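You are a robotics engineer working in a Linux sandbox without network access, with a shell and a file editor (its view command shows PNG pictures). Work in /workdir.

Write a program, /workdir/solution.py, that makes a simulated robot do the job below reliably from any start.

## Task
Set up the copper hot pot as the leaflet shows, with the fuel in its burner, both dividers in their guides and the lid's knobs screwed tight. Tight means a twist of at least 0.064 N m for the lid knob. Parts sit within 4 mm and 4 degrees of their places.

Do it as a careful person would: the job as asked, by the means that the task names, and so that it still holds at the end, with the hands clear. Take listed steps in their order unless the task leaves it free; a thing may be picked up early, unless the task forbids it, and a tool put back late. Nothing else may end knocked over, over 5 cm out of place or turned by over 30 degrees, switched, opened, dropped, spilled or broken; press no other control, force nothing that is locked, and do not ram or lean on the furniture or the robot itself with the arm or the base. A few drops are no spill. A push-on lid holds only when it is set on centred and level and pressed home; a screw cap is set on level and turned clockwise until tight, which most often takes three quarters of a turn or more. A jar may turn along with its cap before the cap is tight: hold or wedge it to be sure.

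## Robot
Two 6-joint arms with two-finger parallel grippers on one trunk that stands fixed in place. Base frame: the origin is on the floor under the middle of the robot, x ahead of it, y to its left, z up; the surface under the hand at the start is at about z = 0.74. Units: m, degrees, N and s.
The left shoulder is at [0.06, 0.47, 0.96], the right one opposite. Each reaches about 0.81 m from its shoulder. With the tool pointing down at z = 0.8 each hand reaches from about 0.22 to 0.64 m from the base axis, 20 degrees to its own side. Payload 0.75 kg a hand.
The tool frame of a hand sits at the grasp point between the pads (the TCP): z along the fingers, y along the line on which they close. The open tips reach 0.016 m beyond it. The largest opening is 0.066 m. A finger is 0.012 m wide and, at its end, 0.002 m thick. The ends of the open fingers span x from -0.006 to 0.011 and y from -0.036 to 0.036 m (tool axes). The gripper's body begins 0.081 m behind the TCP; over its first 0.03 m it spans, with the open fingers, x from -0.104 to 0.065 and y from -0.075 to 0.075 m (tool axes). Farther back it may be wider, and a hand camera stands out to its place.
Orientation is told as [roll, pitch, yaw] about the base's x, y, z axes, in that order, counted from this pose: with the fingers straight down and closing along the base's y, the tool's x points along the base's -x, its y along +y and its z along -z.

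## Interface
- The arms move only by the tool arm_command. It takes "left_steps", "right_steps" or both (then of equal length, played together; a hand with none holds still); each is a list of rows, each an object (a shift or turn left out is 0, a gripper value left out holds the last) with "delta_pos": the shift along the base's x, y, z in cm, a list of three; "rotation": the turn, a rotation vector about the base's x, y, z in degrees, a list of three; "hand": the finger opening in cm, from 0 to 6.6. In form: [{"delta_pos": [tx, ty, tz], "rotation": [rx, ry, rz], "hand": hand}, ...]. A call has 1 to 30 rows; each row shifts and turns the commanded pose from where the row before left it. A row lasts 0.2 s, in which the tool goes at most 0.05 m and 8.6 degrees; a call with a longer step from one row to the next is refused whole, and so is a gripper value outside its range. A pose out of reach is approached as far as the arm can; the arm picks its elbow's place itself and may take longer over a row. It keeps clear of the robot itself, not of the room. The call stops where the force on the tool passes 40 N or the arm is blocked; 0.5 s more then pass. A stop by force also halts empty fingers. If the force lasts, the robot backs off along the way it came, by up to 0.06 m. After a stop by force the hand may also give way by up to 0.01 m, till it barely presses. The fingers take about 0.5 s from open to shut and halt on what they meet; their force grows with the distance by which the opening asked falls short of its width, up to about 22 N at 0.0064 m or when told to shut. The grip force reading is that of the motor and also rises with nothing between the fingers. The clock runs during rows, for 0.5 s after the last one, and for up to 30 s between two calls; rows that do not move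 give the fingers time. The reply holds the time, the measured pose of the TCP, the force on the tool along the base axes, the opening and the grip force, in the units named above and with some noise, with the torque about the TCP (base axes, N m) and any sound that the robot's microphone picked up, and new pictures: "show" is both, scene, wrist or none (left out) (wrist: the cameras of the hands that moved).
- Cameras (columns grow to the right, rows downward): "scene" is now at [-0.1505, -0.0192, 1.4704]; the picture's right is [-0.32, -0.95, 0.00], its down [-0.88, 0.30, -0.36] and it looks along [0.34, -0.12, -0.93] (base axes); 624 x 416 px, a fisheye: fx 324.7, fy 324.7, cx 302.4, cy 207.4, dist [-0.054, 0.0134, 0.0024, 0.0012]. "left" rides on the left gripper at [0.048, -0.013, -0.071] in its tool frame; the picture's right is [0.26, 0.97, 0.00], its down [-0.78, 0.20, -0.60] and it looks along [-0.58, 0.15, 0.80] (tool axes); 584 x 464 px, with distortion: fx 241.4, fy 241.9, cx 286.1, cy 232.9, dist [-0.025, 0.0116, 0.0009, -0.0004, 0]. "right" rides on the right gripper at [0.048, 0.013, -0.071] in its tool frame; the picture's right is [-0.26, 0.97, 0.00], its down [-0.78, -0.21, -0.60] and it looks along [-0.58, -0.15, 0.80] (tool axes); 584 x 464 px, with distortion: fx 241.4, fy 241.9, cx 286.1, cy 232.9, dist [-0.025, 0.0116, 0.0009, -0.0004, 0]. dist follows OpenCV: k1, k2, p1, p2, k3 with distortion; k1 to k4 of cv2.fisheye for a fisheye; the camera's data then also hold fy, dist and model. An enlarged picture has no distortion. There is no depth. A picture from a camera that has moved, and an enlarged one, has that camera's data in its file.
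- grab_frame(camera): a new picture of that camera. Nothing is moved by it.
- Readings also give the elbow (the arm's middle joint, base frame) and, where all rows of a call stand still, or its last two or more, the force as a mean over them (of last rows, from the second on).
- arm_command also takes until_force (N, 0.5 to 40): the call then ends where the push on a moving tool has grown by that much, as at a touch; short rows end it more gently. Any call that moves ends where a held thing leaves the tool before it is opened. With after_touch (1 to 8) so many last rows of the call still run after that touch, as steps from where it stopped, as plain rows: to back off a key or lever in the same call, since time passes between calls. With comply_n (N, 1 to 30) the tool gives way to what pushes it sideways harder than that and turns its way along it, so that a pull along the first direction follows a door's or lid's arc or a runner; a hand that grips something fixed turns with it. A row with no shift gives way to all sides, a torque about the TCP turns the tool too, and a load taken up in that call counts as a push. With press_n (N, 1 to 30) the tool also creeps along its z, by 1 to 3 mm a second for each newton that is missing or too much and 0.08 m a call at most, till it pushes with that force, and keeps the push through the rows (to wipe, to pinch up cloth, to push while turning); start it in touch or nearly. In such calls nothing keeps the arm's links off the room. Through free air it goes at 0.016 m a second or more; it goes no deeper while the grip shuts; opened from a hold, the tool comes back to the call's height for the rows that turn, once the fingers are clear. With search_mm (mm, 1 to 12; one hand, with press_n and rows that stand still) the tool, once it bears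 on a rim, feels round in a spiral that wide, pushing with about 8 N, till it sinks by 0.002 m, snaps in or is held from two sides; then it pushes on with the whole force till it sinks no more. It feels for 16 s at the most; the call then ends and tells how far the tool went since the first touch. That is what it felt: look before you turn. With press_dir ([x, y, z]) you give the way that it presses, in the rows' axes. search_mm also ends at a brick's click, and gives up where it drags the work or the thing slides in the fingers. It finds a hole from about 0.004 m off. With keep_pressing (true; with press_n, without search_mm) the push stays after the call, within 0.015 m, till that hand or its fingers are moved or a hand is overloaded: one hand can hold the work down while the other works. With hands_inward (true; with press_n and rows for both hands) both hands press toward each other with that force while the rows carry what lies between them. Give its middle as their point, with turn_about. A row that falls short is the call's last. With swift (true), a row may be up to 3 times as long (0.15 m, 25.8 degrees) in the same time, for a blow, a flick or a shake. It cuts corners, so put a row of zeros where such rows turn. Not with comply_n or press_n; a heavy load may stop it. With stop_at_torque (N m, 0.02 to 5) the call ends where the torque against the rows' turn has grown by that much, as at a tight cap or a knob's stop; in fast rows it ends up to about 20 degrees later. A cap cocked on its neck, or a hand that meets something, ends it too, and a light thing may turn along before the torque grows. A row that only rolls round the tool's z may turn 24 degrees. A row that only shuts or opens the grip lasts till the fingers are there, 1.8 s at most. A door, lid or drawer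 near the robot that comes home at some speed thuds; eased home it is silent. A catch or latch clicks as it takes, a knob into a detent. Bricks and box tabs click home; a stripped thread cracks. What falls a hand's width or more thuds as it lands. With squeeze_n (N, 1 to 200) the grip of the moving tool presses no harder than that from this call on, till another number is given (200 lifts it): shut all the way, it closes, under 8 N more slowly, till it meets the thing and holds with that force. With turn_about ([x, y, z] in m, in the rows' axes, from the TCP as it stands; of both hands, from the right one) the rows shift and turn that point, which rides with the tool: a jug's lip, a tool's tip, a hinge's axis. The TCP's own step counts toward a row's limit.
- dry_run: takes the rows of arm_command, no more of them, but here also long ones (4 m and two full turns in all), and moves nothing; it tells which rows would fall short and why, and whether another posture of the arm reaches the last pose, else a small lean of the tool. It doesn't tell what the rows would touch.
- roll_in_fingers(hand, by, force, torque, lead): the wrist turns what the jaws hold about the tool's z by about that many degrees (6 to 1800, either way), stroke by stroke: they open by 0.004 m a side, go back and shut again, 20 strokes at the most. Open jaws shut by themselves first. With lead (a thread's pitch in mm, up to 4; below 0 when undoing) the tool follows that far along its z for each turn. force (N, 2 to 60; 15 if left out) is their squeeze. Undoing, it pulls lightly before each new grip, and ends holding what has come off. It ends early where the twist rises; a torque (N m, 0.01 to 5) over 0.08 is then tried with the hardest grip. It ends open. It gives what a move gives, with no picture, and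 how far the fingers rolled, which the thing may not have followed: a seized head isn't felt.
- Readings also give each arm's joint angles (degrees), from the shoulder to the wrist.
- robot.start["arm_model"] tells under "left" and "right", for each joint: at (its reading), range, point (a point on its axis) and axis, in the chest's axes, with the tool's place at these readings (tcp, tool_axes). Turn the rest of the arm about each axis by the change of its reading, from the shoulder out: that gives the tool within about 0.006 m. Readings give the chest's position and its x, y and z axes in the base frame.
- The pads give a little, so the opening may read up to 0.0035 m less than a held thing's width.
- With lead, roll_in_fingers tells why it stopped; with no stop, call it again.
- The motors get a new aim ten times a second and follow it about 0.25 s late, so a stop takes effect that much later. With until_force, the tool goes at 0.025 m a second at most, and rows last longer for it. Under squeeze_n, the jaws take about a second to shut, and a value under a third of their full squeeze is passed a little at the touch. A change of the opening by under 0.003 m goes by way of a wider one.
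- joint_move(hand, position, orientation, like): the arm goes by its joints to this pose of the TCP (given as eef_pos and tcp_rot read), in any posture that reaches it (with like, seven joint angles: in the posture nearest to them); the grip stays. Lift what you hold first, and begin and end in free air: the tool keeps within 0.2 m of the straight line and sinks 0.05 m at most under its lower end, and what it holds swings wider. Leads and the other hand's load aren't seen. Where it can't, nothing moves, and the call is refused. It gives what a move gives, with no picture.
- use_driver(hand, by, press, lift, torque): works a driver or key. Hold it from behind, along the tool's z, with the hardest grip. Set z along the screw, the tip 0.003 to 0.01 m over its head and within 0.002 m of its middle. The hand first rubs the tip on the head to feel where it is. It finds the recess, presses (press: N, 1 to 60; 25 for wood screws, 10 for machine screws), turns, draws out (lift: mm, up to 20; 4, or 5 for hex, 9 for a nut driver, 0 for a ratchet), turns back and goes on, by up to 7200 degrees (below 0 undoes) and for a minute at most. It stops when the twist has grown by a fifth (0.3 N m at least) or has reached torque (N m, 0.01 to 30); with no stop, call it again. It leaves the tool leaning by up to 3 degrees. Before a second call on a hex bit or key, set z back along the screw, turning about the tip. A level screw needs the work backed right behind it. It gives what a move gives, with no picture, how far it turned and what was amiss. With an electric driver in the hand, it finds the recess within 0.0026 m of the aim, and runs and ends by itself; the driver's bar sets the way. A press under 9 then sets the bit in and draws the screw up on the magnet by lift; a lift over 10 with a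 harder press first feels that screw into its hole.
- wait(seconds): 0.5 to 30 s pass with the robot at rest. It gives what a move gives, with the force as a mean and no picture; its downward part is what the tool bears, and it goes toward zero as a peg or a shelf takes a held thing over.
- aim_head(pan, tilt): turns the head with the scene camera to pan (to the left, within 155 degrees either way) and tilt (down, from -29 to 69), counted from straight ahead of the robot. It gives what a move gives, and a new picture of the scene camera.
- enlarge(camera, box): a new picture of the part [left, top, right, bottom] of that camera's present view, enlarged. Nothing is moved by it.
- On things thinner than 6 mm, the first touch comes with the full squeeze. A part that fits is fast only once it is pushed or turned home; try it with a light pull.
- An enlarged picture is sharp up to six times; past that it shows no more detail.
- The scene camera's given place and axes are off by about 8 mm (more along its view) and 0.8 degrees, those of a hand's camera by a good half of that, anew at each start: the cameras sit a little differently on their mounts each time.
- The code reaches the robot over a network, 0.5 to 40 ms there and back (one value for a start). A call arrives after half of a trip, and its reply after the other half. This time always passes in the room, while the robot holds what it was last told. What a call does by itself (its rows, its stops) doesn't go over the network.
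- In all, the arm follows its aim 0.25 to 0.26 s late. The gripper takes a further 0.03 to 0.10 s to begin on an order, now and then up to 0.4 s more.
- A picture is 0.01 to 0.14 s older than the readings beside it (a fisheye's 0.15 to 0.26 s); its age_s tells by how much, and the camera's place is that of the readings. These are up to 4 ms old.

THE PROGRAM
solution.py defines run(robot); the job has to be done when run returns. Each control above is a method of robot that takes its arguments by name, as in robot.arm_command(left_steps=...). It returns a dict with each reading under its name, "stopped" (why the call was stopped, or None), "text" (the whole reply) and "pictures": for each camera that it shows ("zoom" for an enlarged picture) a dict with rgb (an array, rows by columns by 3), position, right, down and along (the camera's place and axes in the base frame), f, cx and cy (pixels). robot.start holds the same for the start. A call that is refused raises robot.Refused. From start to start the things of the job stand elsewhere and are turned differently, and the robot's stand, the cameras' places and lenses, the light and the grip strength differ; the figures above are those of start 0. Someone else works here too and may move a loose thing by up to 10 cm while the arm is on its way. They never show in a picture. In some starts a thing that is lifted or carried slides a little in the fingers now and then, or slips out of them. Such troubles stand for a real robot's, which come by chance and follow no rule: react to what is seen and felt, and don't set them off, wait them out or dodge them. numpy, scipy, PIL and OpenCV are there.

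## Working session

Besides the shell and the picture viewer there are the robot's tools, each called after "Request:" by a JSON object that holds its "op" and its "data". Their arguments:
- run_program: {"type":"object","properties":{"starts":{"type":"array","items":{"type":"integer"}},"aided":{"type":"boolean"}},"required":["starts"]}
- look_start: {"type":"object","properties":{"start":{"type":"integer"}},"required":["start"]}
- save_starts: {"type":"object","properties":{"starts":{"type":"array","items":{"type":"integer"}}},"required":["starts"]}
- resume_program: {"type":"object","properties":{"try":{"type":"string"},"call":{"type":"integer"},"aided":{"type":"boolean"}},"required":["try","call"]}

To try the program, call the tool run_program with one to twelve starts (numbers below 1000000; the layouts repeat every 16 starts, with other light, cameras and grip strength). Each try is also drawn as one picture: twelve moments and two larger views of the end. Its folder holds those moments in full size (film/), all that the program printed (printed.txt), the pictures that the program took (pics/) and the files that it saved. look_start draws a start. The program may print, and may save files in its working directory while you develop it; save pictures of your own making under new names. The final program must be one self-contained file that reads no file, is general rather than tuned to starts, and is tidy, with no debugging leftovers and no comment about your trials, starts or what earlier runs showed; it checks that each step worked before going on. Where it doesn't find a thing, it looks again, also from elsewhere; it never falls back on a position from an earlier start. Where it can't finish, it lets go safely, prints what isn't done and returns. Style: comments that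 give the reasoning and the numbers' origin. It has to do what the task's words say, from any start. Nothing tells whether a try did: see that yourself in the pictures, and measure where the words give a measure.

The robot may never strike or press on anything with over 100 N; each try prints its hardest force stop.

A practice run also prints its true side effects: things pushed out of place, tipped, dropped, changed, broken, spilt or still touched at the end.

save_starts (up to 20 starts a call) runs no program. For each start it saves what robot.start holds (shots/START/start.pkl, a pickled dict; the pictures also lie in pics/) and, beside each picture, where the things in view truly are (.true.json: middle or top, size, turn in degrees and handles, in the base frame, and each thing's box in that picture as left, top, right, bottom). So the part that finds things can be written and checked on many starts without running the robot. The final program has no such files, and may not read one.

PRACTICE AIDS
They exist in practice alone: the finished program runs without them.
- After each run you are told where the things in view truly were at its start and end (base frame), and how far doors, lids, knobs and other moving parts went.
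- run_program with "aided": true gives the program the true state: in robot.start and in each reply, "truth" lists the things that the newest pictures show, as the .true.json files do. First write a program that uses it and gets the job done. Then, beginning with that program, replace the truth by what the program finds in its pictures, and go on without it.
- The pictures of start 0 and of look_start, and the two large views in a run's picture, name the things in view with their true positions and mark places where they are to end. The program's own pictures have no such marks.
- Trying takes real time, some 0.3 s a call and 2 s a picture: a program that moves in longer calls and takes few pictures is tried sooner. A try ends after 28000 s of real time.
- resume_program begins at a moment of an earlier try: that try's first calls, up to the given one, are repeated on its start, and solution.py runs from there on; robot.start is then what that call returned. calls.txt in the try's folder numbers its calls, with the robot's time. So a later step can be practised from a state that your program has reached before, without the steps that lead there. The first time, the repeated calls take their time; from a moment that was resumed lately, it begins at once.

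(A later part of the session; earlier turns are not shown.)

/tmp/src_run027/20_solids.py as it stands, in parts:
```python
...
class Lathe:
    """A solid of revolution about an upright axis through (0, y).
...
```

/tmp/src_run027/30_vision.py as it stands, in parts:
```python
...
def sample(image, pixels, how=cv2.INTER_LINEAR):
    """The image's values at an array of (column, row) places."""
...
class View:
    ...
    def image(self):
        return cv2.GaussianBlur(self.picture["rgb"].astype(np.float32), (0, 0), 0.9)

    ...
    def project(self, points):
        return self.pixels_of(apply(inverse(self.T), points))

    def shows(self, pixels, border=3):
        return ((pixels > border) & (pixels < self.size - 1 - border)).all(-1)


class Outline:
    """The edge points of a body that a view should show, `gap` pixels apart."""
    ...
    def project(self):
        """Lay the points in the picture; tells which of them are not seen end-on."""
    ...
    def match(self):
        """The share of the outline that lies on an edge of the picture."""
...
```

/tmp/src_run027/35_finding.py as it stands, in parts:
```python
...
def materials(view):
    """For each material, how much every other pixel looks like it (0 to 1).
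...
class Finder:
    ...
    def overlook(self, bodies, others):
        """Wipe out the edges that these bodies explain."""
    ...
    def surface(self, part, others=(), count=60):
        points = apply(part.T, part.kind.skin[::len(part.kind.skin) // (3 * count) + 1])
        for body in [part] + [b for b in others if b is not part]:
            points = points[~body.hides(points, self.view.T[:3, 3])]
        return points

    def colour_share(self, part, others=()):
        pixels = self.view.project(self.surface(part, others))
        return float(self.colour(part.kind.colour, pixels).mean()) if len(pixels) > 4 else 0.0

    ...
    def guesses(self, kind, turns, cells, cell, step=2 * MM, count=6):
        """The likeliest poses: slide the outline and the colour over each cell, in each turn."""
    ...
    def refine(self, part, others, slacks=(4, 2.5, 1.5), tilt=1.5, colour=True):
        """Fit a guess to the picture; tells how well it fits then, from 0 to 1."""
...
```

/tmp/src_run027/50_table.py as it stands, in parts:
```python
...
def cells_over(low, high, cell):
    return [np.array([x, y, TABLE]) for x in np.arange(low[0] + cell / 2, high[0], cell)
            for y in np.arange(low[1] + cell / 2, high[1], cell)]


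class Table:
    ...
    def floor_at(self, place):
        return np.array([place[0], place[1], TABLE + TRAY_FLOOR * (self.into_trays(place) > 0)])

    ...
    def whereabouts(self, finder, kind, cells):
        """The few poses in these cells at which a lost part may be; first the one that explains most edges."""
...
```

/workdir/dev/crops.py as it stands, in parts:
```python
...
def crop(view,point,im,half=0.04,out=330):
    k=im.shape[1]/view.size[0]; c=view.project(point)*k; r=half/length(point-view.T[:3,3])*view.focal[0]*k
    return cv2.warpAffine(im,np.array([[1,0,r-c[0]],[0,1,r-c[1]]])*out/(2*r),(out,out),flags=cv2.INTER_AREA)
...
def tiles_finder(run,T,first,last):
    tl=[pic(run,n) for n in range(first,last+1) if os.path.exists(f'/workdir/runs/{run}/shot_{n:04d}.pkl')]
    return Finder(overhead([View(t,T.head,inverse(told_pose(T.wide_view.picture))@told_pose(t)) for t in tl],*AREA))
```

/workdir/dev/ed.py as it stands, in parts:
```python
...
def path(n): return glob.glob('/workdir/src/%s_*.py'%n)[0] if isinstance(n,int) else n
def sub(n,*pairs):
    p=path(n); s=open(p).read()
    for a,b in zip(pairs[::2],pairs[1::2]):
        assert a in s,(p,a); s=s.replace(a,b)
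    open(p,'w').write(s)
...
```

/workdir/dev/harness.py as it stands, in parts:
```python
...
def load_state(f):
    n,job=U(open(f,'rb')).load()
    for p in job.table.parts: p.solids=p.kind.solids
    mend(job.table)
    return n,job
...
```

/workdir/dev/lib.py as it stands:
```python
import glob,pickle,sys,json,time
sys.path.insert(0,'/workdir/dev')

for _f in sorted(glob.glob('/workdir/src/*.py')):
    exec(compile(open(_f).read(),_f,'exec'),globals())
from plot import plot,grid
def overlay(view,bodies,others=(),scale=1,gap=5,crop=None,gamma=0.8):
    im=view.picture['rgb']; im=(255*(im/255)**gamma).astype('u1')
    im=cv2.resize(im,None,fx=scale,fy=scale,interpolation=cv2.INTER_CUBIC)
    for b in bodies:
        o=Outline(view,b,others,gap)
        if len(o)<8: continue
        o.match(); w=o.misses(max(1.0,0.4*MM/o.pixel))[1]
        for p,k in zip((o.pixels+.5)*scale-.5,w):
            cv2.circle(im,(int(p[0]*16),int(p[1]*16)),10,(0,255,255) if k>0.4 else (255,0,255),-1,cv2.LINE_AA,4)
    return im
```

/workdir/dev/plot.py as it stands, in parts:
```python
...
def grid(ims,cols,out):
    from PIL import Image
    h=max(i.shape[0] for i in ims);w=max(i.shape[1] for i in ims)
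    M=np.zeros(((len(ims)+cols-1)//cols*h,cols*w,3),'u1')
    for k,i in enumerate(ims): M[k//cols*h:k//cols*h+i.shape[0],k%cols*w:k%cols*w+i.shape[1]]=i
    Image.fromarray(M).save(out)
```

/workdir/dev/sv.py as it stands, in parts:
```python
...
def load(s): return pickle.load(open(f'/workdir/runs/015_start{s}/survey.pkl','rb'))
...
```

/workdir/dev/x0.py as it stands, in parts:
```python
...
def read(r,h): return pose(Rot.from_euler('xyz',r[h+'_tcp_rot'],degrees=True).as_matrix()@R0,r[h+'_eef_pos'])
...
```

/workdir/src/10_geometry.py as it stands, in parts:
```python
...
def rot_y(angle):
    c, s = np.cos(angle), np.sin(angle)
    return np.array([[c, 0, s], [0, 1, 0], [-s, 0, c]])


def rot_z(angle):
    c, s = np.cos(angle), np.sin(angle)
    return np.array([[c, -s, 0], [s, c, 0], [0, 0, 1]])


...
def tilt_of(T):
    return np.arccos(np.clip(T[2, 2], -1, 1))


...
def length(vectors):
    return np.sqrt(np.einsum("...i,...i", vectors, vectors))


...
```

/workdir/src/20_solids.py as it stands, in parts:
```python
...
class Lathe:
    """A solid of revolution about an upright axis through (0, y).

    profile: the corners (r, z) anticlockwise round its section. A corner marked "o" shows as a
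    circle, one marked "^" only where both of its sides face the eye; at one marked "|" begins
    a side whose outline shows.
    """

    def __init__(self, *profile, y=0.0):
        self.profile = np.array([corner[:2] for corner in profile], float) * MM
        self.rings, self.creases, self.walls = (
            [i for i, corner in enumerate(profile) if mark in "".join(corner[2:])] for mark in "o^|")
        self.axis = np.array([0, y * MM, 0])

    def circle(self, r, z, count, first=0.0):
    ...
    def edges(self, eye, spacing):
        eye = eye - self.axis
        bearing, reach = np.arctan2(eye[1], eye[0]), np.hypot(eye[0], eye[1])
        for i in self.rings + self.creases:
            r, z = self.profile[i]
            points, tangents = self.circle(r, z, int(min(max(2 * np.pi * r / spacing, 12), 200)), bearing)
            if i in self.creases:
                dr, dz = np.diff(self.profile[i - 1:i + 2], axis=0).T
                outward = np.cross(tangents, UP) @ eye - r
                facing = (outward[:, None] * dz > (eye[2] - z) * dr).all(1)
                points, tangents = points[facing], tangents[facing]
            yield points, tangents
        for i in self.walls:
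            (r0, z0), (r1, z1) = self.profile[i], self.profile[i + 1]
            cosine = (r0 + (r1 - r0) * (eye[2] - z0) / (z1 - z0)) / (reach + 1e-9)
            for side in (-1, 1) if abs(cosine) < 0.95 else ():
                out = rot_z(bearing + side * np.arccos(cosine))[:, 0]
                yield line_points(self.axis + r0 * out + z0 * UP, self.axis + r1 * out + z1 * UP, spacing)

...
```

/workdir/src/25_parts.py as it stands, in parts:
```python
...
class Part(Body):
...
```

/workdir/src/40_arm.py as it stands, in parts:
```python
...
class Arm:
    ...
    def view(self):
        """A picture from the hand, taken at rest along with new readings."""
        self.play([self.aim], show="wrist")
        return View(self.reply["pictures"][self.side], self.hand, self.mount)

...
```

```bash
cd /workdir && cat dev/drops.py && cat dev/harness.py && cat dev/crops.py && cat dev/rp.py && cat dev/ed.py && ls runs | tail -30
```

```text
"""practice: drop parts on their sides, then let the job's own loop find and right them"""
import harness as H, re
from harness import *
class Done(Exception): pass
def drop(job,part,rng,tilt):
    hands,T,k=job.hands,job.table,part.kind; rel=Relief(T.obstacles(but=part))
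    ways=grasps(k) if k is DIVIDER else side_grasps(k); pl=Planner(job.arms,part,ways); picks=pl.efforts(rel,part.T)
    places=list(itertools.islice(job.free_places(part,rel),14)); mv=Move(np.inf,None,None,None)
    for _ in range(40):
        up=.035 if k is DIVIDER else .0 if tilt==90 else .03
        X=shifted(resting(k,rot_z(rng.uniform(0,7))@rot([tilt*DEG,0,0]),places[rng.integers(len(places))]),up*UP)
        if rel.is_clear_round(apply(shifted(X,-up*UP),k.skin)): mv=pl.best(picks,[(Goal(X,free=k.is_round),pl.efforts(rel,X))])
        if mv.price<25: break
    else: return False
    hands.pick(mv.arm,part,mv.grasp); hands.lower(mv.arm,mv.goal); hands.let_go(mv.arm); hands.rest(); part.doubtful,part.lost=False,True
    return True
def recover(job,part):
    """the job's loop, for this part only, till it stands"""
    troubled=False
    for _ in range(16):
        try:
            if troubled: job.clear_hands(); troubled=False
            elif part.doubtful: job.check(part)
            elif part.lost: job.search(part)
            elif tilt_of(part.T)<6*DEG: return 'up'
            else: snapshot(job); L('STEP right',nm(part)); job.carry(part,job.plan(part)); part.steps+=1
        except Trouble: troubled=True; part.failures+=1; part.doubtful=not part.lost
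        if part.failures>4: break
    job.clear_hands(); return 'FAILED'
def run(robot):
    R,job=begin(robot); s=int(robot.start['left_eef_pos'][0]*1e5+robot.start['pictures']['scene']['f']*1e3); rng=np.random.default_rng(s)
    try:
        job=job or prepare(R); P=job.table.parts
        job.base.seated=True
        for i,tilt in ((9,[90,125][s%2]),(6,60),[(1,90),(2,90),(11,90),(12,125),(3,115),(1,125)][s//2%6],(10,[125,90][s%2])):
            p=P[i]; L('DROP',nm(p),tilt)
            try:
                if not drop(job,p,rng,tilt): print(nm(p),'no drop',end='; '); continue
            except Trouble: job.clear_hands()
            R.grab_frame(camera='scene'); t=true_of(p); n=R.n; L('LIES',t and (t['centre'],t['tilt']))
            o=recover(job,p); u=true_of(p); print(nm(p),t and t['tilt'],o,u and u['tilt'],'moves',p.steps,'fails',p.failures,'@%d'%n,end='; ')
    except Exception: print(traceback.format_exc()[-300:]); L(traceback.format_exc())
"""dev wrapper: logging, overlays, state snapshots for resume"""
import os
os.environ['OMP_NUM_THREADS']='1'
import lib, traceback
from lib import *
from PIL import Image
cv2.setNumThreads(1)
KN={'base':BASE,'cup':CUP,'tablet':FUEL,'ring':RING,'stand':STAND,'pot':POT,'divider':DIVIDER,'lid':LID,'pipe':PIPE,'cap':CAP,'knob':KNOB}
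def nm(p): return p.kind.name.split()[-1] if p else '-'
def f1(v,u=MM): return '['+' '.join('%.1f'%x for x in np.asarray(v)/u)+']'
class Spy:
    replay=0
    def __init__(s,r): s.r=r; s.start=r.start; s.Refused=r.Refused; s.n=0; s.truth=None; s.t=r.start['t']; s.log=open('log.txt','w',buffering=1); s.t0=time.time()
    def __getattr__(s,k):
        f=getattr(s.r,k)
        def g(**kw):
            rep=f(**kw); s.n+=1; s.t=rep.get('t',s.t)
            for p in list((rep.get('pictures') or {}).values())[:1]: pickle.dump(dict(p,rgb=cv2.imencode('.png',p['rgb'],[16,1])[1]),open('shot_%04d.pkl'%s.n,'wb'))
            if rep.get('truth'): s.truth=rep['truth']
            snd=[l for l in rep['text'].split('\n') if 'sound' in l.lower() or 'heard' in l.lower()]
            if snd or rep.get('stopped'): L('   !!',snd,rep.get('stopped'))
            return rep
        return g
R=None
def L(*a): print('%d'%R.n,*a,file=R.log)
SHARED={k:v for k,v in vars(lib).items() if isinstance(v,Kind) or v is PLATE}
class P(pickle.Pickler):
    def persistent_id(s,o): return 'R' if o is R else 'big' if isinstance(o,np.ndarray) and o.size>200000 else next((k for k,v in SHARED.items() if v is o),None) if isinstance(o,(Kind,Part)) else None
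class U(pickle.Unpickler):
    def persistent_load(s,k): return R if k=='R' else SHARED.get(k)
def mend(T):
    for a in T.arms:
        if not hasattr(a,'limbs'): a.wall=T.edge[:,0,1].max(); a.limbs=[Body(X,[LIMB_BLOCK],(0,0,-0.15),0.21) for X in a.limb_poses(a.hand.T)]
    for p in T.parts: p.__dict__.setdefault('threaded',p.tight)
    for a in T.arms: a.__dict__.setdefault('unknown',np.linalg.inv(np.eye(30)+sum(s[3].T@s[3] for s in a.sightings)))
def load_state(f):
    n,job=U(open(f,'rb')).load()
    for p in job.table.parts: p.solids=p.kind.solids
    mend(job.table)
    return n,job
def snapshot(job):
    rep=R.wait(seconds=0.5); P(open('state_%04d_%.1f.pkl'%(R.n,rep['t']),'wb')).dump((R.n,job))
def true_of(p):
    c=[t for t in R.truth or [] if KN.get(t['name'].split()[-1]) is p.kind]
    return min(c,key=lambda t:length(np.array(t['centre'])-p.centre)) if c else None
def wrap(cls,name,before=None,after=None):
    if not hasattr(cls,name): return
    f=getattr(cls,name)
    def g(self,*a,**k):
        c=before(self,*a,**k) if before else None; out=None
        try: out=f(self,*a,**k); return out
        finally:
            if after: after(c,out,self,*a,**k)
    setattr(cls,name,g)
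VIEWS=[]
_vi=View.__init__
def vi(s,*a): _vi(s,*a); VIEWS.append(s); del VIEWS[:-2]
View.__init__=vi
def look_b(T,arm,target=None,with_head=False,doubtful=None,**k): VIEWS.clear(); P(open('pre_%04d.pkl'%(R.n+1+with_head),'wb')).dump((T,arm,target,with_head,doubtful,k)); return arm.hand.T@pose(TIP),arm.hold,target.T if target else None
def look_a(c,out,T,arm,target=None,with_head=False,doubtful=None,**k):
    views=list(VIEWS); d=twist_between(c[0],arm.hand.T@pose(TIP)); s='   look hand%s %.1fd'%(f1(d[:3]),length(d[3:])/DEG)
    M=lambda p:'/'.join('%.2f'%Outline(v,p,T.screens).match() for v in views)
    if target: s+=' | %s m%s d%s'%(nm(target),M(target),f1(target.at-c[2][:3,3]))
    p=arm.held or (doubtful and target)
    if p:
        s+=' | %s m%s tilt%.1f'%(nm(p),M(p),tilt_of(p.T)/DEG)
        if arm.held: d=twist_between(c[1],arm.hold); s+=' dh%s %.1fd'%(f1(d[:3]),length(d[3:])/DEG)
        if target and target is not p:
            s+=' rel%s'%f1(p.centre-target.centre); a,b=true_of(p),true_of(target)
            if a and b: s+=' err%s tt%s'%(f1(p.centre-target.centre-np.array(a['centre'])+b['centre']),a['tilt'])
    L(s)
    if not R.replay:
        pickle.dump(R.truth,open('truth_%04d.pkl'%R.n,'wb')); return
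    near=[b for b in T.known if length(b.at-arm.hand.at)<.25]
    ims=[overlay(v,near,T.screens) for v in views]
    if ims:
        h=max(i.shape[0] for i in ims); Image.fromarray(np.hstack([np.pad(i,((0,h-i.shape[0]),(0,0),(0,0))) for i in ims])).save('look_%04d.jpg'%R.n,quality=88)
wrap(Table,'look',look_b,look_a)
def settle_a(c,out,arm,T,*a,point=TIP,**k):
    d=twist_between(T@pose(point),arm.hand.T@pose(point))
    if R.n>c or not out: L('   settle',out,R.n-c,f1(d[:3]),'%.1fd'%(length(d[3:])/DEG))
wrap(Arm,'settle',lambda *a,**k:R.n,settle_a)
wrap(Arm,'grip',None,lambda c,o,arm,op,*a,**k:k.get('rows')==1 or L('   grip %.1f -> %.1f'%(op/MM,arm.opening/MM)))
wrap(Arm,'play',lambda arm,*a,**k:(arm.q,arm.aim),lambda c,o,arm,aims,*a,**k:pickle.dump(dict(n=R.n,side=arm.side,q0=c[0],aim0=c[1],aims=np.array(aims),q=arm.q,load=arm.load,held=nm(arm.held),force=arm.reply[arm.side+'_contact_force'],torque=arm.reply[arm.side+'_torque']),open('trace.pkl','ab')))
def desc(T): return '%d/%d'%(round(np.arctan2(-T[0,1],T[1,1])/DEG),round(np.arcsin(-T[2,0])/DEG))
wrap(Hands,'reach_round',lambda H,arm,part,grasp,*a,**k:L('  take',arm.side,nm(part),f1(part.at),desc(part.T@grasp.T),'tilt%.0f'%(tilt_of(part.T)/DEG)))
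wrap(Hands,'lower',lambda H,arm,goal,*a,**k:L('  lower',nm(arm.held),'on',nm(goal.parent),round(goal.depth/MM),f1(goal.T[:3,3]),'tilt%.0f'%(tilt_of(goal.T)/DEG)))
def check_a(c,o,J,p):
    s='  check %s at%s tilt%.1f lost=%d seated=%d'%(nm(p),f1(p.at),tilt_of(p.T)/DEG,p.lost,p.seated); t=true_of(p)
    if p.kind.on and not J.table.part(p.kind.on).lost: s+=' rel%s'%f1(apply(inverse(J.table.part(p.kind.on).T),p.at)-p.kind.seat*[0,0,1])
    L(s,t and (t['centre'],t['tilt']))
wrap(Job,'check',None,check_a)
def twist_a(c,o,J):
    a,b=true_of(J.table.part(LID)),true_of(J.table.part(POT)); L('  lid twist',o and round(o/DEG,1),a and b and (a['yaw'],b['yaw']))
wrap(Job,'lid_twist',None,twist_a)
wrap(Job,'search',lambda J,p:(snapshot(J),L('SEARCH',nm(p),f1(p.at))))
wrap(Job,'clear_hands',lambda J:(snapshot(J),L('RECOVER')))
wrap(Table,'update',lambda T:R.n,lambda c,o,T:R.n>c+1 and L('  update',R.n-c,'doubtful:',[nm(p) for p in T.parts if p.doubtful]))
wrap(Table,'whereabouts',lambda *a:time.process_time(),lambda c,o,T,f,k,cells:L('  whereabouts',len(cells),[(f1(x[:3,3]),round(tilt_of(x)/DEG)) for x in o or []],'%.0fs'%(time.process_time()-c)))
wrap(Hands,'push_knob',lambda H,k,s:L('  push knob %.1f'%(yaw_of(s)/DEG)))
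def verdict():
    tr=R.r.grab_frame(camera='scene').get('truth')
    if not tr: return ''
    G=lambda k:[t for t in tr if KN.get(t['name'].split()[-1]) is k]; bad=[]
    for k in dict.fromkeys(LEAFLET_ORDER[1:]):
        if not G(k.on) or len(G(k))<LEAFLET_ORDER.count(k): bad.append(k.name+' unseen'); continue
        u=G(k.on)[0]
        for t in G(k):
            d=rot_z(-u['yaw']*DEG)@(np.array(t['centre'])-u['centre']); d[2]=t['foot_top_z'][0]-u['foot_top_z'][0]; e=length(np.abs(d)-k.seat)/MM
            y=abs(wrapped(t['yaw']-u['yaw'],180)) if k in(LID,DIVIDER) else 0
            if e>3.2 or t['tilt']>3 or y>2: bad.append('%s %.1fmm tilt%d yaw%d'%(k.name,e,t['tilt'],y))
    return 'VERDICT '+(str(bad) if bad else 'ok')
def step_b(J,part): snapshot(J); L('STEP',nm(part),'t=%.0f real=%.0f cpu=%.0f'%(R.t,time.time()-R.t0,time.process_time()))
wrap(Job,'step',step_b)
_ti=Trouble.__init__
def ti(s,*a): _ti(s,*a); R and L('TROUBLE',*a)
Trouble.__init__=ti
def begin(robot):
    global R
    R=Spy(robot)
    if robot.start['t']>0:
        f=sorted(glob.glob('/workdir/runs/*/state_*_%.1f.pkl'%robot.start['t']))[-1]; R.n,job=load_state(f); print('resumed',f); return R,job
    return R,None
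def run(robot):
    R,job=begin(robot)
    try: print('left',[nm(p) for p in job.work()]) if job else lib.run(R)
    except Exception: print(traceback.format_exc()[-300:]); L(traceback.format_exc())
    import resource; s='%s calls %d real %.0f cpu %.0f mem %d'%(verdict(),R.n,time.time()-R.t0,time.process_time(),resource.getrusage(0).ru_maxrss/1024); print(s); L(s)
from rp import *
def crop(view,point,im,half=0.04,out=330):
    k=im.shape[1]/view.size[0]; c=view.project(point)*k; r=half/length(point-view.T[:3,3])*view.focal[0]*k
    return cv2.warpAffine(im,np.array([[1,0,r-c[0]],[0,1,r-c[1]]])*out/(2*r),(out,out),flags=cv2.INTER_AREA)
def crops(views,part,bodies,screens,half=0.04,out=330):
    return [crop(v,part.centre,overlay(v,bodies,screens,scale=3,gap=3),half,out) for v in views]
def tiles_finder(run,T,first,last):
    tl=[pic(run,n) for n in range(first,last+1) if os.path.exists(f'/workdir/runs/{run}/shot_{n:04d}.pkl')]
    return Finder(overhead([View(t,T.head,inverse(told_pose(T.wide_view.picture))@told_pose(t)) for t in tl],*AREA))
"""offline replay of looks: rp.py run first last"""
import harness as H
from harness import *
class FR:
    replay=1; n=0; truth=None; log=sys.stdout
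    def arm_command(s,**k): return dict(s.reply,stopped=None,pictures={'left':s.pics[0],'right':s.pics[0]})
    def enlarge(s,**k): return {'pictures':{'zoom':s.pics[1]}}
H.R=FR()
def numbers(run): return sorted(int(f[-8:-4]) for f in glob.glob(f'/workdir/runs/{run}/pre_*.pkl'))
@functools.lru_cache(None)
def picmap(run):
    d=f'/workdir/runs/{run}/'
    calls=[int(l.split()[0]) for l in open(d+'calls.txt') if l.split()[3:4] and l.split()[3] in('grab_frame','enlarge','aim_head')]
    fs=sorted((f for f in glob.glob(d+'pics/*.png') if not os.path.basename(f).startswith('000')),key=lambda f:int(os.path.basename(f).split('_')[0]))
    return dict(zip(calls[::-1],fs[::-1]))
def pic(run,n):
    f=f'/workdir/runs/{run}/shot_{n:04d}.pkl'
    if os.path.exists(f): p=pickle.load(open(f,'rb')); return dict(p,rgb=cv2.imdecode(p['rgb'],1))
    f=picmap(run)[n]; return dict(json.load(open(f[:-3]+'json')),rgb=np.array(Image.open(f).convert('RGB')))
def get(run,n):
    T,arm,target,with_head,doubtful,k=U(open(f'/workdir/runs/{run}/pre_{n:04d}.pkl','rb')).load()
    for p in T.parts: p.solids=p.kind.solids
    H.R.reply=arm.reply; H.mend(T)
    f=f'/workdir/runs/{run}/truth_{n:04d}.pkl'
    H.R.pics=[pic(run,m) for m in range(n-bool(with_head),n+1)]; H.R.truth=pickle.load(open(f,'rb')) if os.path.exists(f) else None; H.R.n=n
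    return T,arm,(arm,target,with_head,doubtful),k
def replay(run,n):
    T,arm,a,k=get(run,n); os.makedirs('/tmp/rp',exist_ok=True); os.chdir('/tmp/rp')
    try: T.look(*a,**k)
    except Trouble: pass
    return T,arm,list(H.VIEWS)
if __name__=='__main__':
    run=sys.argv[1]
    for n in numbers(run):
        if int(sys.argv[2])<=n<=int(sys.argv[3]): replay(run,n)
import glob
def path(n): return glob.glob('/workdir/src/%s_*.py'%n)[0] if isinstance(n,int) else n
def sub(n,*pairs):
    p=path(n); s=open(p).read()
    for a,b in zip(pairs[::2],pairs[1::2]):
        assert a in s,(p,a); s=s.replace(a,b)
    open(p,'w').write(s)
def between(n,a,b,text):
    p=path(n); s=open(p).read(); i=s.index(a); j=s.index(b,i) if b else len(s); open(p,'w').write(s[:i]+text+s[j:])
026_start49
026_start50
026_start51
026_start52
026_start53
026_start54
026_start55
026_start59
027_start200
027_start201
027_start202
027_start203
027_start204
027_start205
027_start206
027_start207
027_start208
027_start209
027_start210
027_start211
028_start0
028_start1
028_start10
028_start12
028_start14
028_start2
028_start4
028_start7
028_start8
028_start9
```

```bash
cd /workdir && cat dev/x_a.py | head -40; cat dev/lib.py; for s in 0 2 10 12; do echo == $s; grep -n -E "DROP|LIES|SEARCH|whereabouts|check|TROUBLE|!!" runs/028_start$s/log.txt | head -14 | cut -c1-200; done
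```

```text
from layouts import *
def desc(T): return '%d/%d'%(round(np.arctan2(-T[0,1],T[1,1])/DEG),round(np.arcsin(-T[2,0])/DEG))
def built(n,site,upto):
    T=layout(n); J=Job(T,None); J.base.put(pose([*site,TABLE])); J.base.seated=True; J.site=J.base.at
    for p in T.parts[1:upto]: p.put(J.free_seat(p,T.part(p.kind.on)).T); p.seated=p.tight=True
    return T,J
def show(J,p):
    now=Relief(J.table.obstacles(but=p)); pk=efforts(J.arms,now,p.kind,p.T,grasps(p.kind)); print(np.round(pk.min(2),1))
    try: m=J.plan(p); print(m[0],m[1].side,desc(p.T@m[2]),m[3].T[:3,3])
    except Trouble as e: print(e)
    print([np.round(g.T[:2,3],2).tolist() for g in itertools.islice(J.free_spots(p,now),40)])
if __name__=='__main__':
    T,J=built(11,(.375,.104),4); show(J,T.part(CAP))
    T,J=built(13,(.371,.086),10); T.parts[10].put(pose([.525,-.193,.745])); show(J,T.parts[10])
    T,J=built(14,(.35,.067),10); T.parts[10].put(pose([.52,.123,.74])); show(J,T.parts[10])
import glob,pickle,sys,json,time
sys.path.insert(0,'/workdir/dev')

for _f in sorted(glob.glob('/workdir/src/*.py')):
    exec(compile(open(_f).read(),_f,'exec'),globals())
from plot import plot,grid
def overlay(view,bodies,others=(),scale=1,gap=5,crop=None,gamma=0.8):
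    im=view.picture['rgb']; im=(255*(im/255)**gamma).astype('u1')
    im=cv2.resize(im,None,fx=scale,fy=scale,interpolation=cv2.INTER_CUBIC)
    for b in bodies:
        o=Outline(view,b,others,gap)
        if len(o)<8: continue
        o.match(); w=o.misses(max(1.0,0.4*MM/o.pixel))[1]
        for p,k in zip((o.pixels+.5)*scale-.5,w):
            cv2.circle(im,(int(p[0]*16),int(p[1]*16)),10,(0,255,255) if k>0.4 else (255,0,255),-1,cv2.LINE_AA,4)
    return im
== 0
11:35 DROP knob 90
25:64 LIES ([0.317, -0.229, 0.757], 73)
26:65 SEARCH knob [319.5 -232.1 758.8]
27:75   whereabouts 16 [] 5s
29:77   whereabouts 9 [] 3s
31:79   whereabouts 2 [] 1s
33:81   whereabouts 3 [] 1s
35:83   whereabouts 1 [] 1s
36:83   whereabouts 34 [('[214.5 -464.2 765.6]', 116)] 8s
38:87   check knob at[216.1 -467.0 762.5] tilt114.4 lost=1 seated=0 rel[-172.8 283.8 2.6] ([0.317, -0.229, 0.757], 73)
40:90   whereabouts 4 [] 2s
42:92   whereabouts 2 [] 0s
44:95   whereabouts 2 [] 1s
46:97   whereabouts 2 [] 1s
== 2
11:35 DROP knob 90
25:68 LIES ([0.417, -0.434, 0.752], 73)
26:69 SEARCH knob [409.6 -443.3 752.7]
27:79   whereabouts 16 [('[416.1 -430.4 751.2]', 46), ('[410.7 -424.2 749.8]', 30)] 5s
29:82   check knob at[417.0 -432.6 749.6] tilt46.8 lost=1 seated=0 rel[-187.6 70.9 -11.4] ([0.417, -0.434, 0.752], 73)
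31:85   check knob at[407.9 -423.3 751.5] tilt28.6 lost=1 seated=0 rel[-178.2 80.3 -9.4] ([0.417, -0.434, 0.752], 73)
33:87   whereabouts 4 [] 1s
35:89   whereabouts 1 [] 1s
36:89   whereabouts 34 [] 8s
38:91   whereabouts 5 [] 2s
40:93   whereabouts 3 [] 1s
42:95   whereabouts 3 [] 1s
44:97   whereabouts 2 [] 1s
46:99   whereabouts 2 [] 1s
== 10
11:35 DROP knob 90
25:67 LIES ([0.27, -0.047, 0.752], 76)
26:68 SEARCH knob [257.5 -49.0 753.5]
27:78   whereabouts 16 [('[266.7 -48.3 740.3]', 2), ('[257.8 -48.3 742.7]', 19), ('[246.5 -46.9 766.9]', 99)] 4s
29:81   check knob at[269.1 -49.2 735.6] tilt3.3 lost=1 seated=0 rel[254.8 214.1 -24.5] ([0.27, -0.047, 0.752], 76)
31:84   check knob at[261.1 -48.5 740.7] tilt13.9 lost=1 seated=0 rel[254.5 223.2 -19.0] ([0.27, -0.047, 0.752], 76)
33:87   check knob at[248.5 -47.3 763.8] tilt99.5 lost=1 seated=0 rel[256.3 235.5 4.0] ([0.27, -0.047, 0.752], 76)
35:89   whereabouts 3 [] 1s
37:91   whereabouts 2 [] 1s
39:93   whereabouts 2 [] 0s
40:93   whereabouts 34 [('[513.5 -154.2 770.3]', 41)] 7s
42:96   check knob at[516.7 -153.1 769.3] tilt44.5 lost=1 seated=0 rel[144.3 -28.8 8.1] ([0.27, -0.047, 0.752], 76)
44:98   whereabouts 2 [] 1s
46:100   whereabouts 2 [] 0s
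== 12
11:35 DROP knob 90
24:61 LIES ([0.299, -0.188, 0.757], 76)
25:62 SEARCH knob [280.6 -180.0 760.2]
26:72   whereabouts 16 [('[204.4 -144.7 741.3]', 0), ('[213.2 -146.2 745.7]', 28), ('[280.1 -193.4 745.7]', 1)] 5s
28:76   check knob at[204.9 -144.9 740.0] tilt0.0 lost=0 seated=0 rel[56.2 273.1 -21.8] ([0.221, -0.14, 0.753], 0)
29:76 DROP divider 60
30:76 DROP cup 90
43:103 LIES ([0.432, -0.081, 0.771], 90)
44:104 SEARCH cup [419.2 -98.1 771.1]
45:114   whereabouts 16 [('[426.7 -97.4 766.8]', 91), ('[515.5 -59.6 765.1]', 46), ('[392.1 -20.1 775.0]', 90)] 7s
47:117   check cup at[423.2 -96.2 771.2] tilt90.1 lost=0 seated=0 rel[-14.6 -229.6 25.1] ([0.432, -0.081, 0.771], 90)
55:140 TROUBLE the fingers do not get round the burner cup
58:147   check cup at[423.5 -96.5 771.3] tilt91.1 lost=0 seated=0 rel[-14.6 -229.8 26.0] ([0.432, -0.081, 0.771], 90)
75:184   check cup at[293.2 -48.5 745.0] tilt0.0 lost=0 seated=0 rel[-144.7 -182.3 -1.2] ([0.309, -0.044, 0.759], 0)
```

```bash
cd /workdir && cat > dev/lying.py <<'EOF'
"""cases of fallen parts from the drop tests: (run, call of the search, table, part, truth)"""
from crops import *
import re
def cases(pattern='028_*',name=None):
    for d in sorted(glob.glob('/workdir/runs/'+pattern)):
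        ls=open(d+'/log.txt').read().split('\n')
        for i,l in enumerate(ls):
            m=re.match(r'(\d+) LIES \((\[.*\]), (\d+)\)',l)
            if m and 'SEARCH' in ls[i+1] and (not name or name in ls[i+1]):
                n=int(ls[i+1].split()[0]); _,job=load_state(glob.glob(d+'/state_%04d_*.pkl'%n)[0])
                last=int(next(x for x in ls[i+1:] if 'whereabouts' in x).split()[0])
                part=next(p for p in job.table.parts if p.lost and nm(p)==ls[i+1].split()[2] and p.at[2]>0)
                yield os.path.basename(d),n,last,job,part,np.array(eval(m[2])),int(m[3])
if __name__=='__main__':
    ims=[]
    for run,n,last,job,part,c,tilt in cases(name='knob'):
        T=job.table; f=tiles_finder(run,T,n+1,last); print(run,n,c,tilt)
        ims.append(crop(f.view,c,(255*(f.view.picture['rgb']/255)**.55).astype('u1'),0.04,300))
    grid(ims,5,'/tmp/a.png')
EOF
cd dev && python lying.py
```

```text
028_start0 65 [ 0.317 -0.229  0.757] 73
028_start1 66 [ 0.324 -0.195  0.757] 90
028_start10 68 [ 0.27  -0.047  0.752] 76
028_start12 62 [ 0.299 -0.188  0.757] 76
028_start14 63 [ 0.546 -0.429  0.753] 90
028_start2 69 [ 0.417 -0.434  0.752] 73
028_start4 64 [ 0.35  -0.389  0.752] 90
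028_start7 63 [ 0.524 -0.417  0.752] 73
028_start8 66 [ 0.415 -0.156  0.758] 90
028_start9 67 [ 0.356 -0.108  0.757] 90
```

View /tmp/a.png

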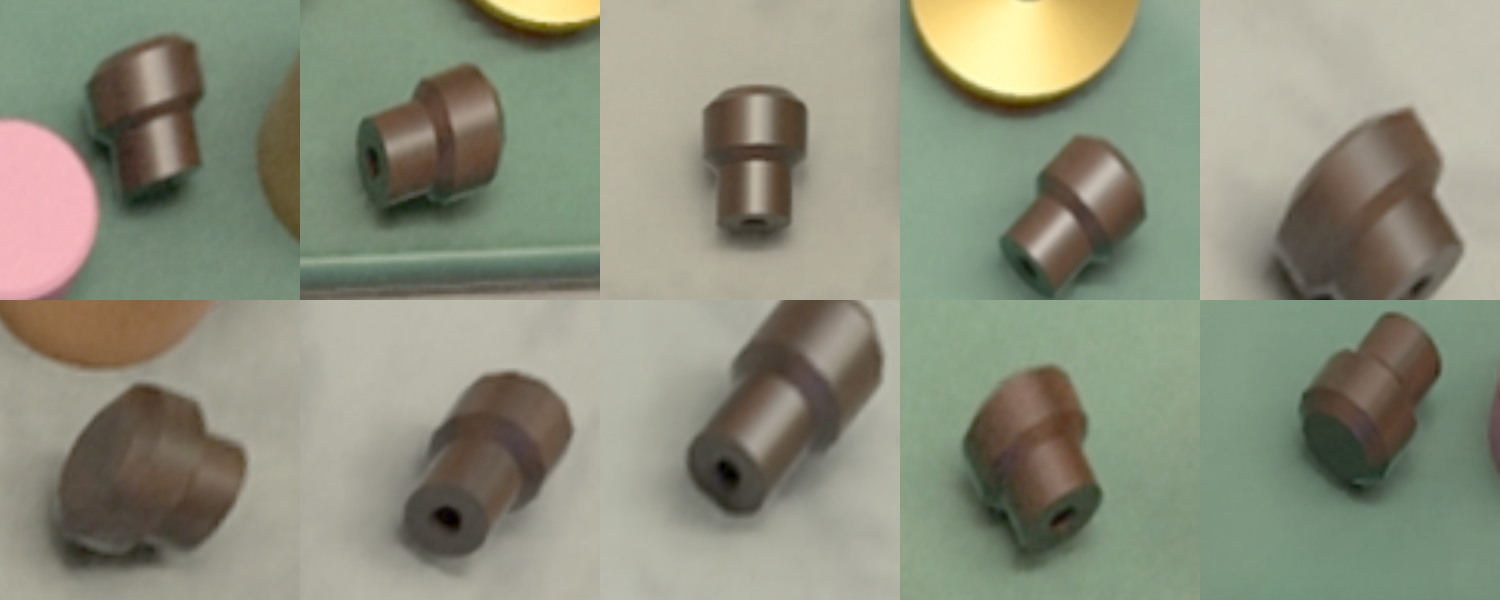

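```bash
cd /workdir/dev && cat > x_a.py <<'EOF'
from lying import *
import lib
ims=[];ims2=[];ims3=[]
NEW=Lathe((2.6, 0, "o"), (8.9, 0, "o|"), (8.9, 11,"o|"), (12.2, 14.2, "o|"), (12.2, 24, "o|"), (10, 26.6,"o"), (0, 26.6),(0, 12), (2.6, 12))
out=[]
for run,n,last,job,part,c,tilt in cases(name='knob'):
    T=job.table; f=tiles_finder(run,T,n+1,last); v=f.view
    KNOB.solids[0]=NEW
    save=f.materials['black']; f.materials['black']=np.ones_like(save)
    turns=[rot_z(a*DEG)@rot_y(tilt*DEG) for a in range(0,360,10)]
    fits=[(f.refine(g,[],(5,3,2,1.5),tilt=3,colour=False),g) for g in f.guesses(KNOB,turns,[T.floor_at(c)],.06,count=8)]
    m,g=max(fits,key=lambda x:x[0]); f.materials['black']=save
    px=v.project(f.surface(g,count=200)); r,gr,b=np.log(sample(v.image,px)+4).T
    red,green,blue=np.log(v.image[::2,::2]+4).transpose(2,0,1); w,y,l=red-green,green-blue,np.maximum(red,green)
    grey=(np.abs(w-.08)<.2)&(np.abs(y-.15)<.25)&(l>np.median(l)-.4); w0,y0,l0=(np.median(x[grey]) for x in(w,y,l))
    P=lambda x:np.round(np.percentile(x,[10,50,90]),2)
    print(run,'%.2f'%m,round(tilt_of(g.T)/DEG),tilt,f1(g.centre-c),'share %.2f'%f.colour_share(g),P(r-gr-w0),P(gr-b-y0),P(np.maximum(r,gr)-l0))
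    ims.append(crop(v,g.centre,overlay(v,[g],scale=3,gap=2,gamma=.55),.03,300))
    mm=cv2.resize((255*save).astype('u1'),tuple(v.size)); ims2.append(crop(v,g.centre,np.dstack([mm]*3),.03,300)); out.append((run,g.T))
pickle.dump(out,open('/tmp/lying_true.pkl','wb'))
grid(ims+ims2,5,'/tmp/a.png')
EOF
python x_a.py
```

```text
028_start0 0.38 71 73 [9.5 -0.8 -2.9] share 0.82 [-0.36 -0.02  0.34] [0.03 0.16 0.26] [-1.8  -1.16 -0.44]
028_start1 0.57 90 90 [1.1 5.0 1.0] share 0.92 [-0.36 -0.08  0.36] [0.08 0.16 0.24] [-1.85 -1.13 -0.63]
028_start10 0.42 73 76 [-0.0 -1.4 -3.4] share 0.87 [0.02 0.09 0.23] [0.02 0.07 0.13] [-1.27 -1.01 -0.36]
028_start12 0.32 76 76 [-16.6 -5.1 1.5] share 0.82 [-0.35  0.01  0.29] [-0.    0.11  0.21] [-1.25 -0.89 -0.42]
028_start14 0.51 91 90 [-13.6 -5.1 -1.1] share 0.77 [0.01 0.08 0.27] [-0.01  0.03  0.16] [-1.38 -0.91 -0.33]
028_start2 0.47 74 73 [-4.7 -1.1 -0.8] share 0.87 [0.03 0.14 0.27] [0.   0.05 0.17] [-1.39 -1.15 -0.49]
028_start4 0.70 92 90 [-2.2 -7.7 -2.0] share 0.86 [0.01 0.09 0.28] [-0.    0.04  0.13] [-1.35 -0.98 -0.42]
028_start7 0.64 74 73 [10.7 -7.2 -2.4] share 0.77 [-0.    0.08  0.25] [-0.01  0.03  0.13] [-1.32 -0.91 -0.37]
028_start8 0.52 91 90 [-0.8 2.4 -2.2] share 0.93 [-0.39 -0.11  0.37] [0.08 0.15 0.29] [-1.92 -1.1  -0.68]
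028_start9 0.49 92 90 [12.2 -5.0 -0.5] share 0.96 [-0.41 -0.17  0.31] [0.12 0.16 0.22] [-1.84 -1.16 -0.79]
```

View /tmp/a.png

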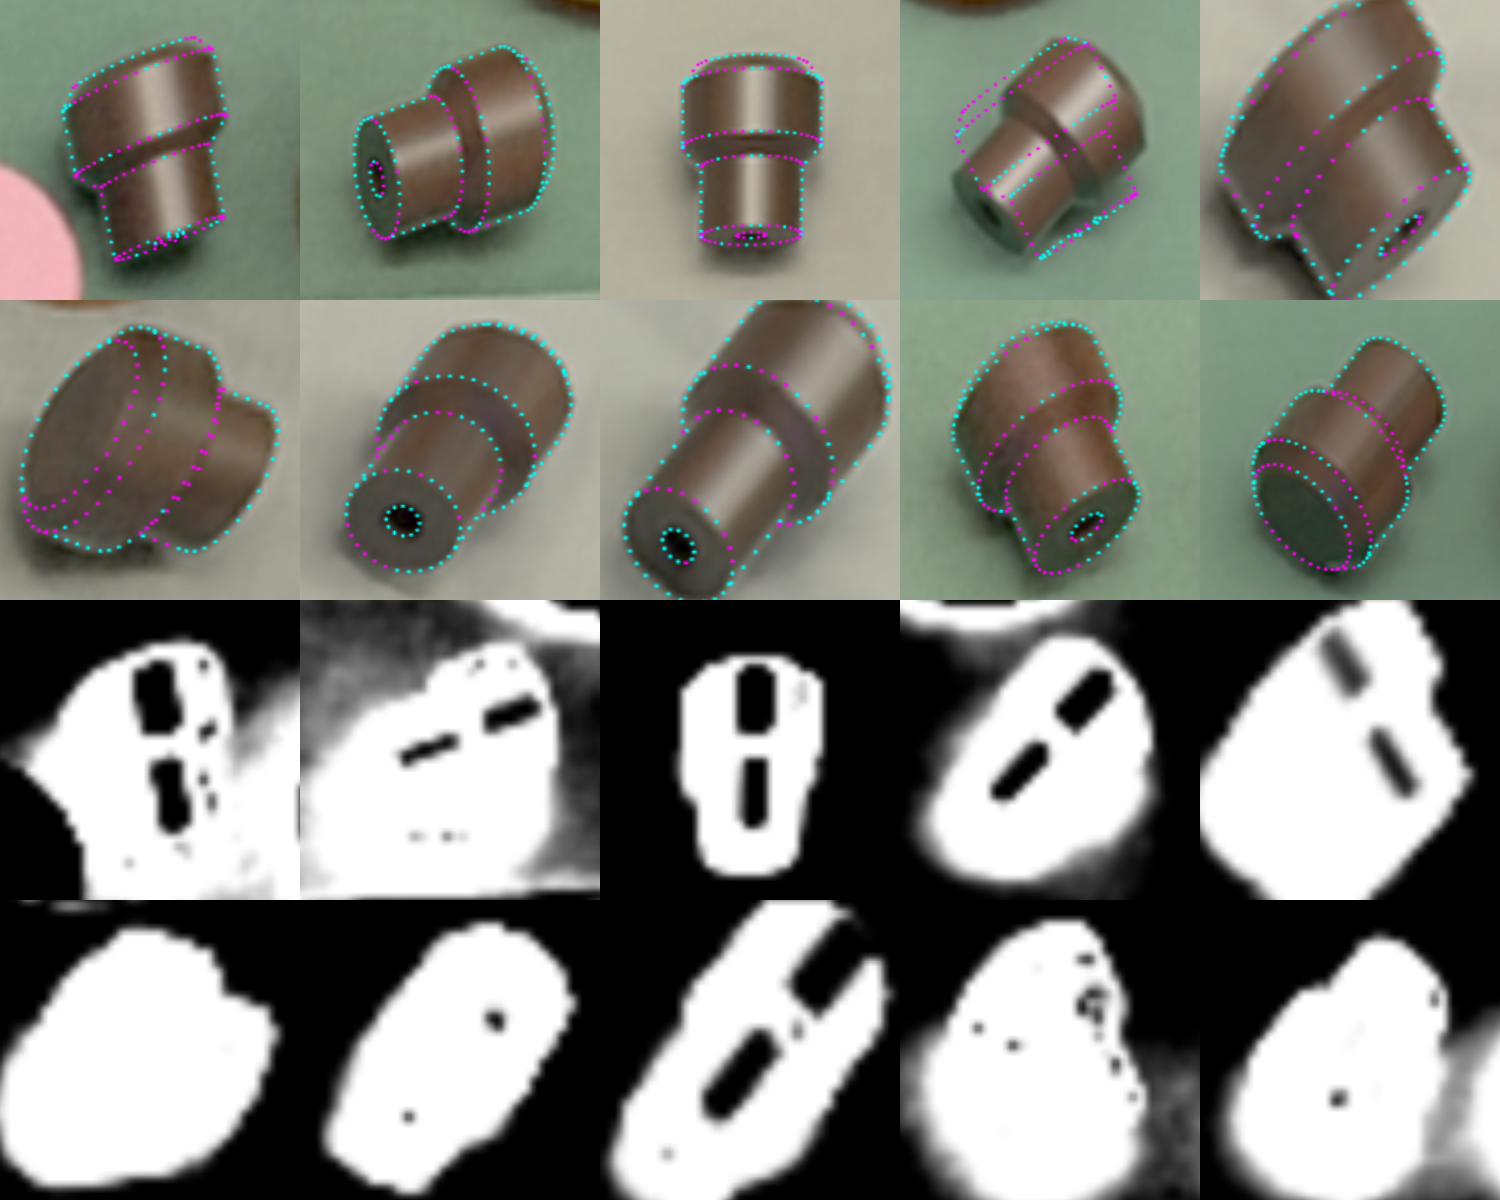

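```bash
cd /workdir/dev && cat t_check.py t_survey2.py relook.py; cp -r ../src /tmp/src_run028; python - <<'EOF'
from ed import *
sub(20,'''    profile: the corners (r, z) anticlockwise round its section. A corner marked "o" shows as a
    circle, one marked "^" only where both of its sides face the eye; at one marked "|" begins
    a side whose outline shows.
''','''    profile: the corners (r, z) anticlockwise round its section. A corner marked "o" shows as a
    circle, one marked "^" only where both of its sides face the eye, and one marked "c" only where
    just one does; at one marked "|" begins a side whose outline shows.
''','''        self.rings, self.creases, self.walls = (
            [i for i, corner in enumerate(profile) if mark in "".join(corner[2:])] for mark in "o^|")
''','''        self.rings, self.creases, self.contours, self.walls = (
            [i for i, corner in enumerate(profile) if mark in "".join(corner[2:])] for mark in "o^c|")
''','''        for i in self.rings + self.creases:''','''        for i in self.rings + self.creases + self.contours:''',
'''            if i in self.creases:''','''            if i not in self.rings:''',
'''(eye[2] - z) * dr).all(1)''','''(eye[2] - z) * dr).sum(1) == 1 + (i in self.creases)''')
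EOF
cat > x_a.py <<'EOF'
from lying import *
V={'old':KNOB.solids[0],
'sil':Lathe((0,12),(2.6,12),(2.6, 0, "o"), (8.9, 0, "c|"), (8.9, 11,"|"), (12.2, 14.2, "c|"), (12.2, 24, "c|"), (10, 26.3,"c"), (0, 26.3))}
tr=dict(pickle.load(open('/tmp/lying_true.pkl','rb')))
for run,n,last,job,part,c,tilt in cases(name='knob'):
    T=job.table; f=tiles_finder(run,T,n+1,last); f.overlook(T.known+T.racks,T.screens)
    cells=np.array(sorted(cells_over(*AREA,CELL),key=lambda x:length(x-part.at)))[:16]
    for k,l in V.items():
        KNOB.solids[0]=l
        ws=T.whereabouts(f,KNOB,cells) if k!='old' else []
        g=Part(KNOB,tr[run]); m=f.refine(g,T.screens,(2,1.5),tilt=3)
        print(run,k,'true %.2f'%m,[('%.2f'%Outline(f.view,Part(KNOB,w),T.screens,gap=3).match(),round(length(Part(KNOB,w).centre-g.centre)/MM),round(np.arccos(min(1,w[:3,2]@g.T[:3,2]))/DEG)) for w in ws])
EOF
python x_a.py | grep -v whereab
```

```text
"""t_check.py glob: redo the checks and twist measurements of runs offline"""
from rp import *
import re,io
for d in sorted(glob.glob('/workdir/runs/%s/log.txt'%sys.argv[1])):
    run=d.split('/')[-2]; out=''; seen={}
    for l in open(d):
        if ' check ' in l or 'lid twist' in l:
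            key=l.split()[2]; seen[key]=seen.get(key,0)+1
            if seen[key]>4: continue
            H.R.log=io.StringIO(); n=int(l.split()[0]); T,arm,a,k=get(run,n); p=a[1]
            J=Job.__new__(Job); J.table,J.arms,J.hands=T,T.arms,Hands(T); ev=[]
            def insp(*_,**__):
                v=T.look(*a,**k); ev.append(v); ev.append(evidence(outlines_of([(x,p) for x in v],T.screens))); return v
            J.hands.inspect=insp
            if 'twist' in l: out+=' TW%.1f(was %s)'%(J.lid_twist()/DEG,l.split('twist')[1].strip()); continue
            J.check(p); t,u=true_of(p),p.kind.on and true_of(T.part(p.kind.on))
            truly=bool(t and u and abs(length(np.array(t['centre'][:2])-u['centre'][:2])-length(p.kind.seat[:2]))<.004 and t['tilt']<3 and abs(t['foot_top_z'][0]-u['foot_top_z'][0]-p.kind.seat[2]-.0024*(p.kind is KNOB))<.002)
            if p.seated or truly or p.lost: out+=' %s%d'%(nm(p)[:3],100*evidence(outlines_of([(x,p) for x in ev[0]],T.screens))/ev[1])+('' if p.seated==truly else '!%d@%d'%(p.seated,n))+'L'*p.lost
    print(run[9:],out)
"""t_survey2.py glob: redo the survey from the saved pictures of runs"""
from crops import *
class Fk:
    def __init__(s,run): s.run=run; s.ns=sorted(int(f[-8:-4]) for f in glob.glob(f'/workdir/runs/{run}/shot_00[012]*.pkl'))[1:]
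    def aim_head(s,**k): pass
    def grab_frame(s,camera): return dict(pictures={camera:pic(s.run,s.ns.pop(0))})
    def enlarge(s,**k): return dict(pictures={'zoom':pic(s.run,s.ns.pop(0))})
def survey(run):
    n,job=load_state(sorted(glob.glob(f'/workdir/runs/{run}/state_*'))[0]); arms=job.arms
    for a in arms: a.hand.T=a.forward(a.rest)
    T=Table(Fk(run),arms); F=T.finder(*AREA); T.finder=lambda *a:F; T.survey(); return T,F
if __name__=='__main__':
  for d in sorted(glob.glob('/workdir/runs/'+sys.argv[1])):
    run=d.split('/')[-1]; T,F=survey(run)
    def m(p): q=Part(p.kind,p.T); return F.refine(q,[s for s in T.screens if s is not p] if p in T.parts else [],(1.5,),colour=p.kind is not DIVIDER)
    print(run[9:],' '.join('%s%d'%(nm(p)[:3],-1 if p.lost else 100*m(p)) for p in T.parts+T.trays+T.furniture[1:]),[(f1(p.at[:2]),round(yaw_of(p.T)/DEG)) for p in T.furniture if p.kind is LEAFLET])
"""relook.py pattern [run glob]: replay the looks whose log line matches, old and new side by side"""
from rp import *
import re
for d in sorted(glob.glob('/workdir/runs/%s/log.txt'%(sys.argv[2] if len(sys.argv)>2 else '024_*'))):
    run=d.split('/')[-2]; k=0
    for l in open(d):
        if ' look ' in l and re.search(sys.argv[1],l) and k<(int(sys.argv[3]) if len(sys.argv)>3 else 99):
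            k+=1; print(run[-2:],'was',' '.join(re.findall(r'm\d[\d./]+',l)[-1:]),end=' | '); replay(run,int(l.split()[0]))
028_start0 old true 0.40 []
028_start0 sil true 0.54 [('0.55', 2, 9), ('0.50', 11, 157), ('0.49', 39, 32)]
028_start1 old true 0.54 []
028_start1 sil true 0.69 [('0.67', 1, 4), ('0.71', 2, 48), ('0.47', 5, 124)]
028_start10 old true 0.35 []
028_start10 sil true 0.57 [('0.60', 5, 3), ('0.59', 18, 18), ('0.57', 25, 23)]
028_start12 old true 0.31 []
028_start12 sil true 0.36 [('0.76', 7, 78), ('0.92', 88, 93), ('0.58', 6, 77)]
028_start14 old true 0.52 []
028_start14 sil true 0.71 [('0.64', 13, 1), ('0.75', 4, 45), ('0.46', 11, 123)]
028_start2 old true 0.55 []
028_start2 sil true 0.71 [('0.71', 2, 3), ('0.56', 9, 74), ('0.52', 17, 85)]
028_start4 old true 0.71 []
028_start4 sil true 0.76 [('0.76', 2, 0), ('0.73', 10, 3), ('0.68', 7, 87)]
028_start7 old true 0.69 []
028_start7 sil true 0.84 [('0.66', 8, 73)]
028_start8 old true 0.54 []
028_start8 sil true 0.68 [('0.69', 0, 1), ('0.67', 3, 60), ('0.51', 5, 175)]
028_start9 old true 0.70 []
028_start9 sil true 0.69 [('0.69', 1, 0), ('0.56', 8, 71), ('0.50', 10, 75)]
```

```bash
cd /workdir/dev && cat > x_b.py <<'EOF'
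from lying import *
ims=[]
for run,n,last,job,part,c,tilt in cases(name='knob'):
    if run[9:] not in ('0','12','9'): continue
    T=job.table; f=tiles_finder(run,T,n+1,last); v=f.view
    red,green,blue=np.log(v.image[::2,::2]+4).transpose(2,0,1); w,y,l=red-green,green-blue,np.maximum(red,green)
    grey=(np.abs(w-.08)<.2)&(np.abs(y-.15)<.25)&(l>np.median(l)-.4); w,y,l=(x-np.median(x[grey]) for x in(w,y,l))
    b=f.materials['black']; br=b*np.clip((w-.1)/.06+.5,0,1)*(y<.3)
    ims+=[v.picture['rgb'][::2,::2][150:,100:-50],(255*np.dstack([br,br*.5+.3*b,.3*b])).astype('u1')[150:,100:-50]]
grid(ims,2,'/tmp/a.png')
EOF
python x_b.py
```

```text
(no output)
```

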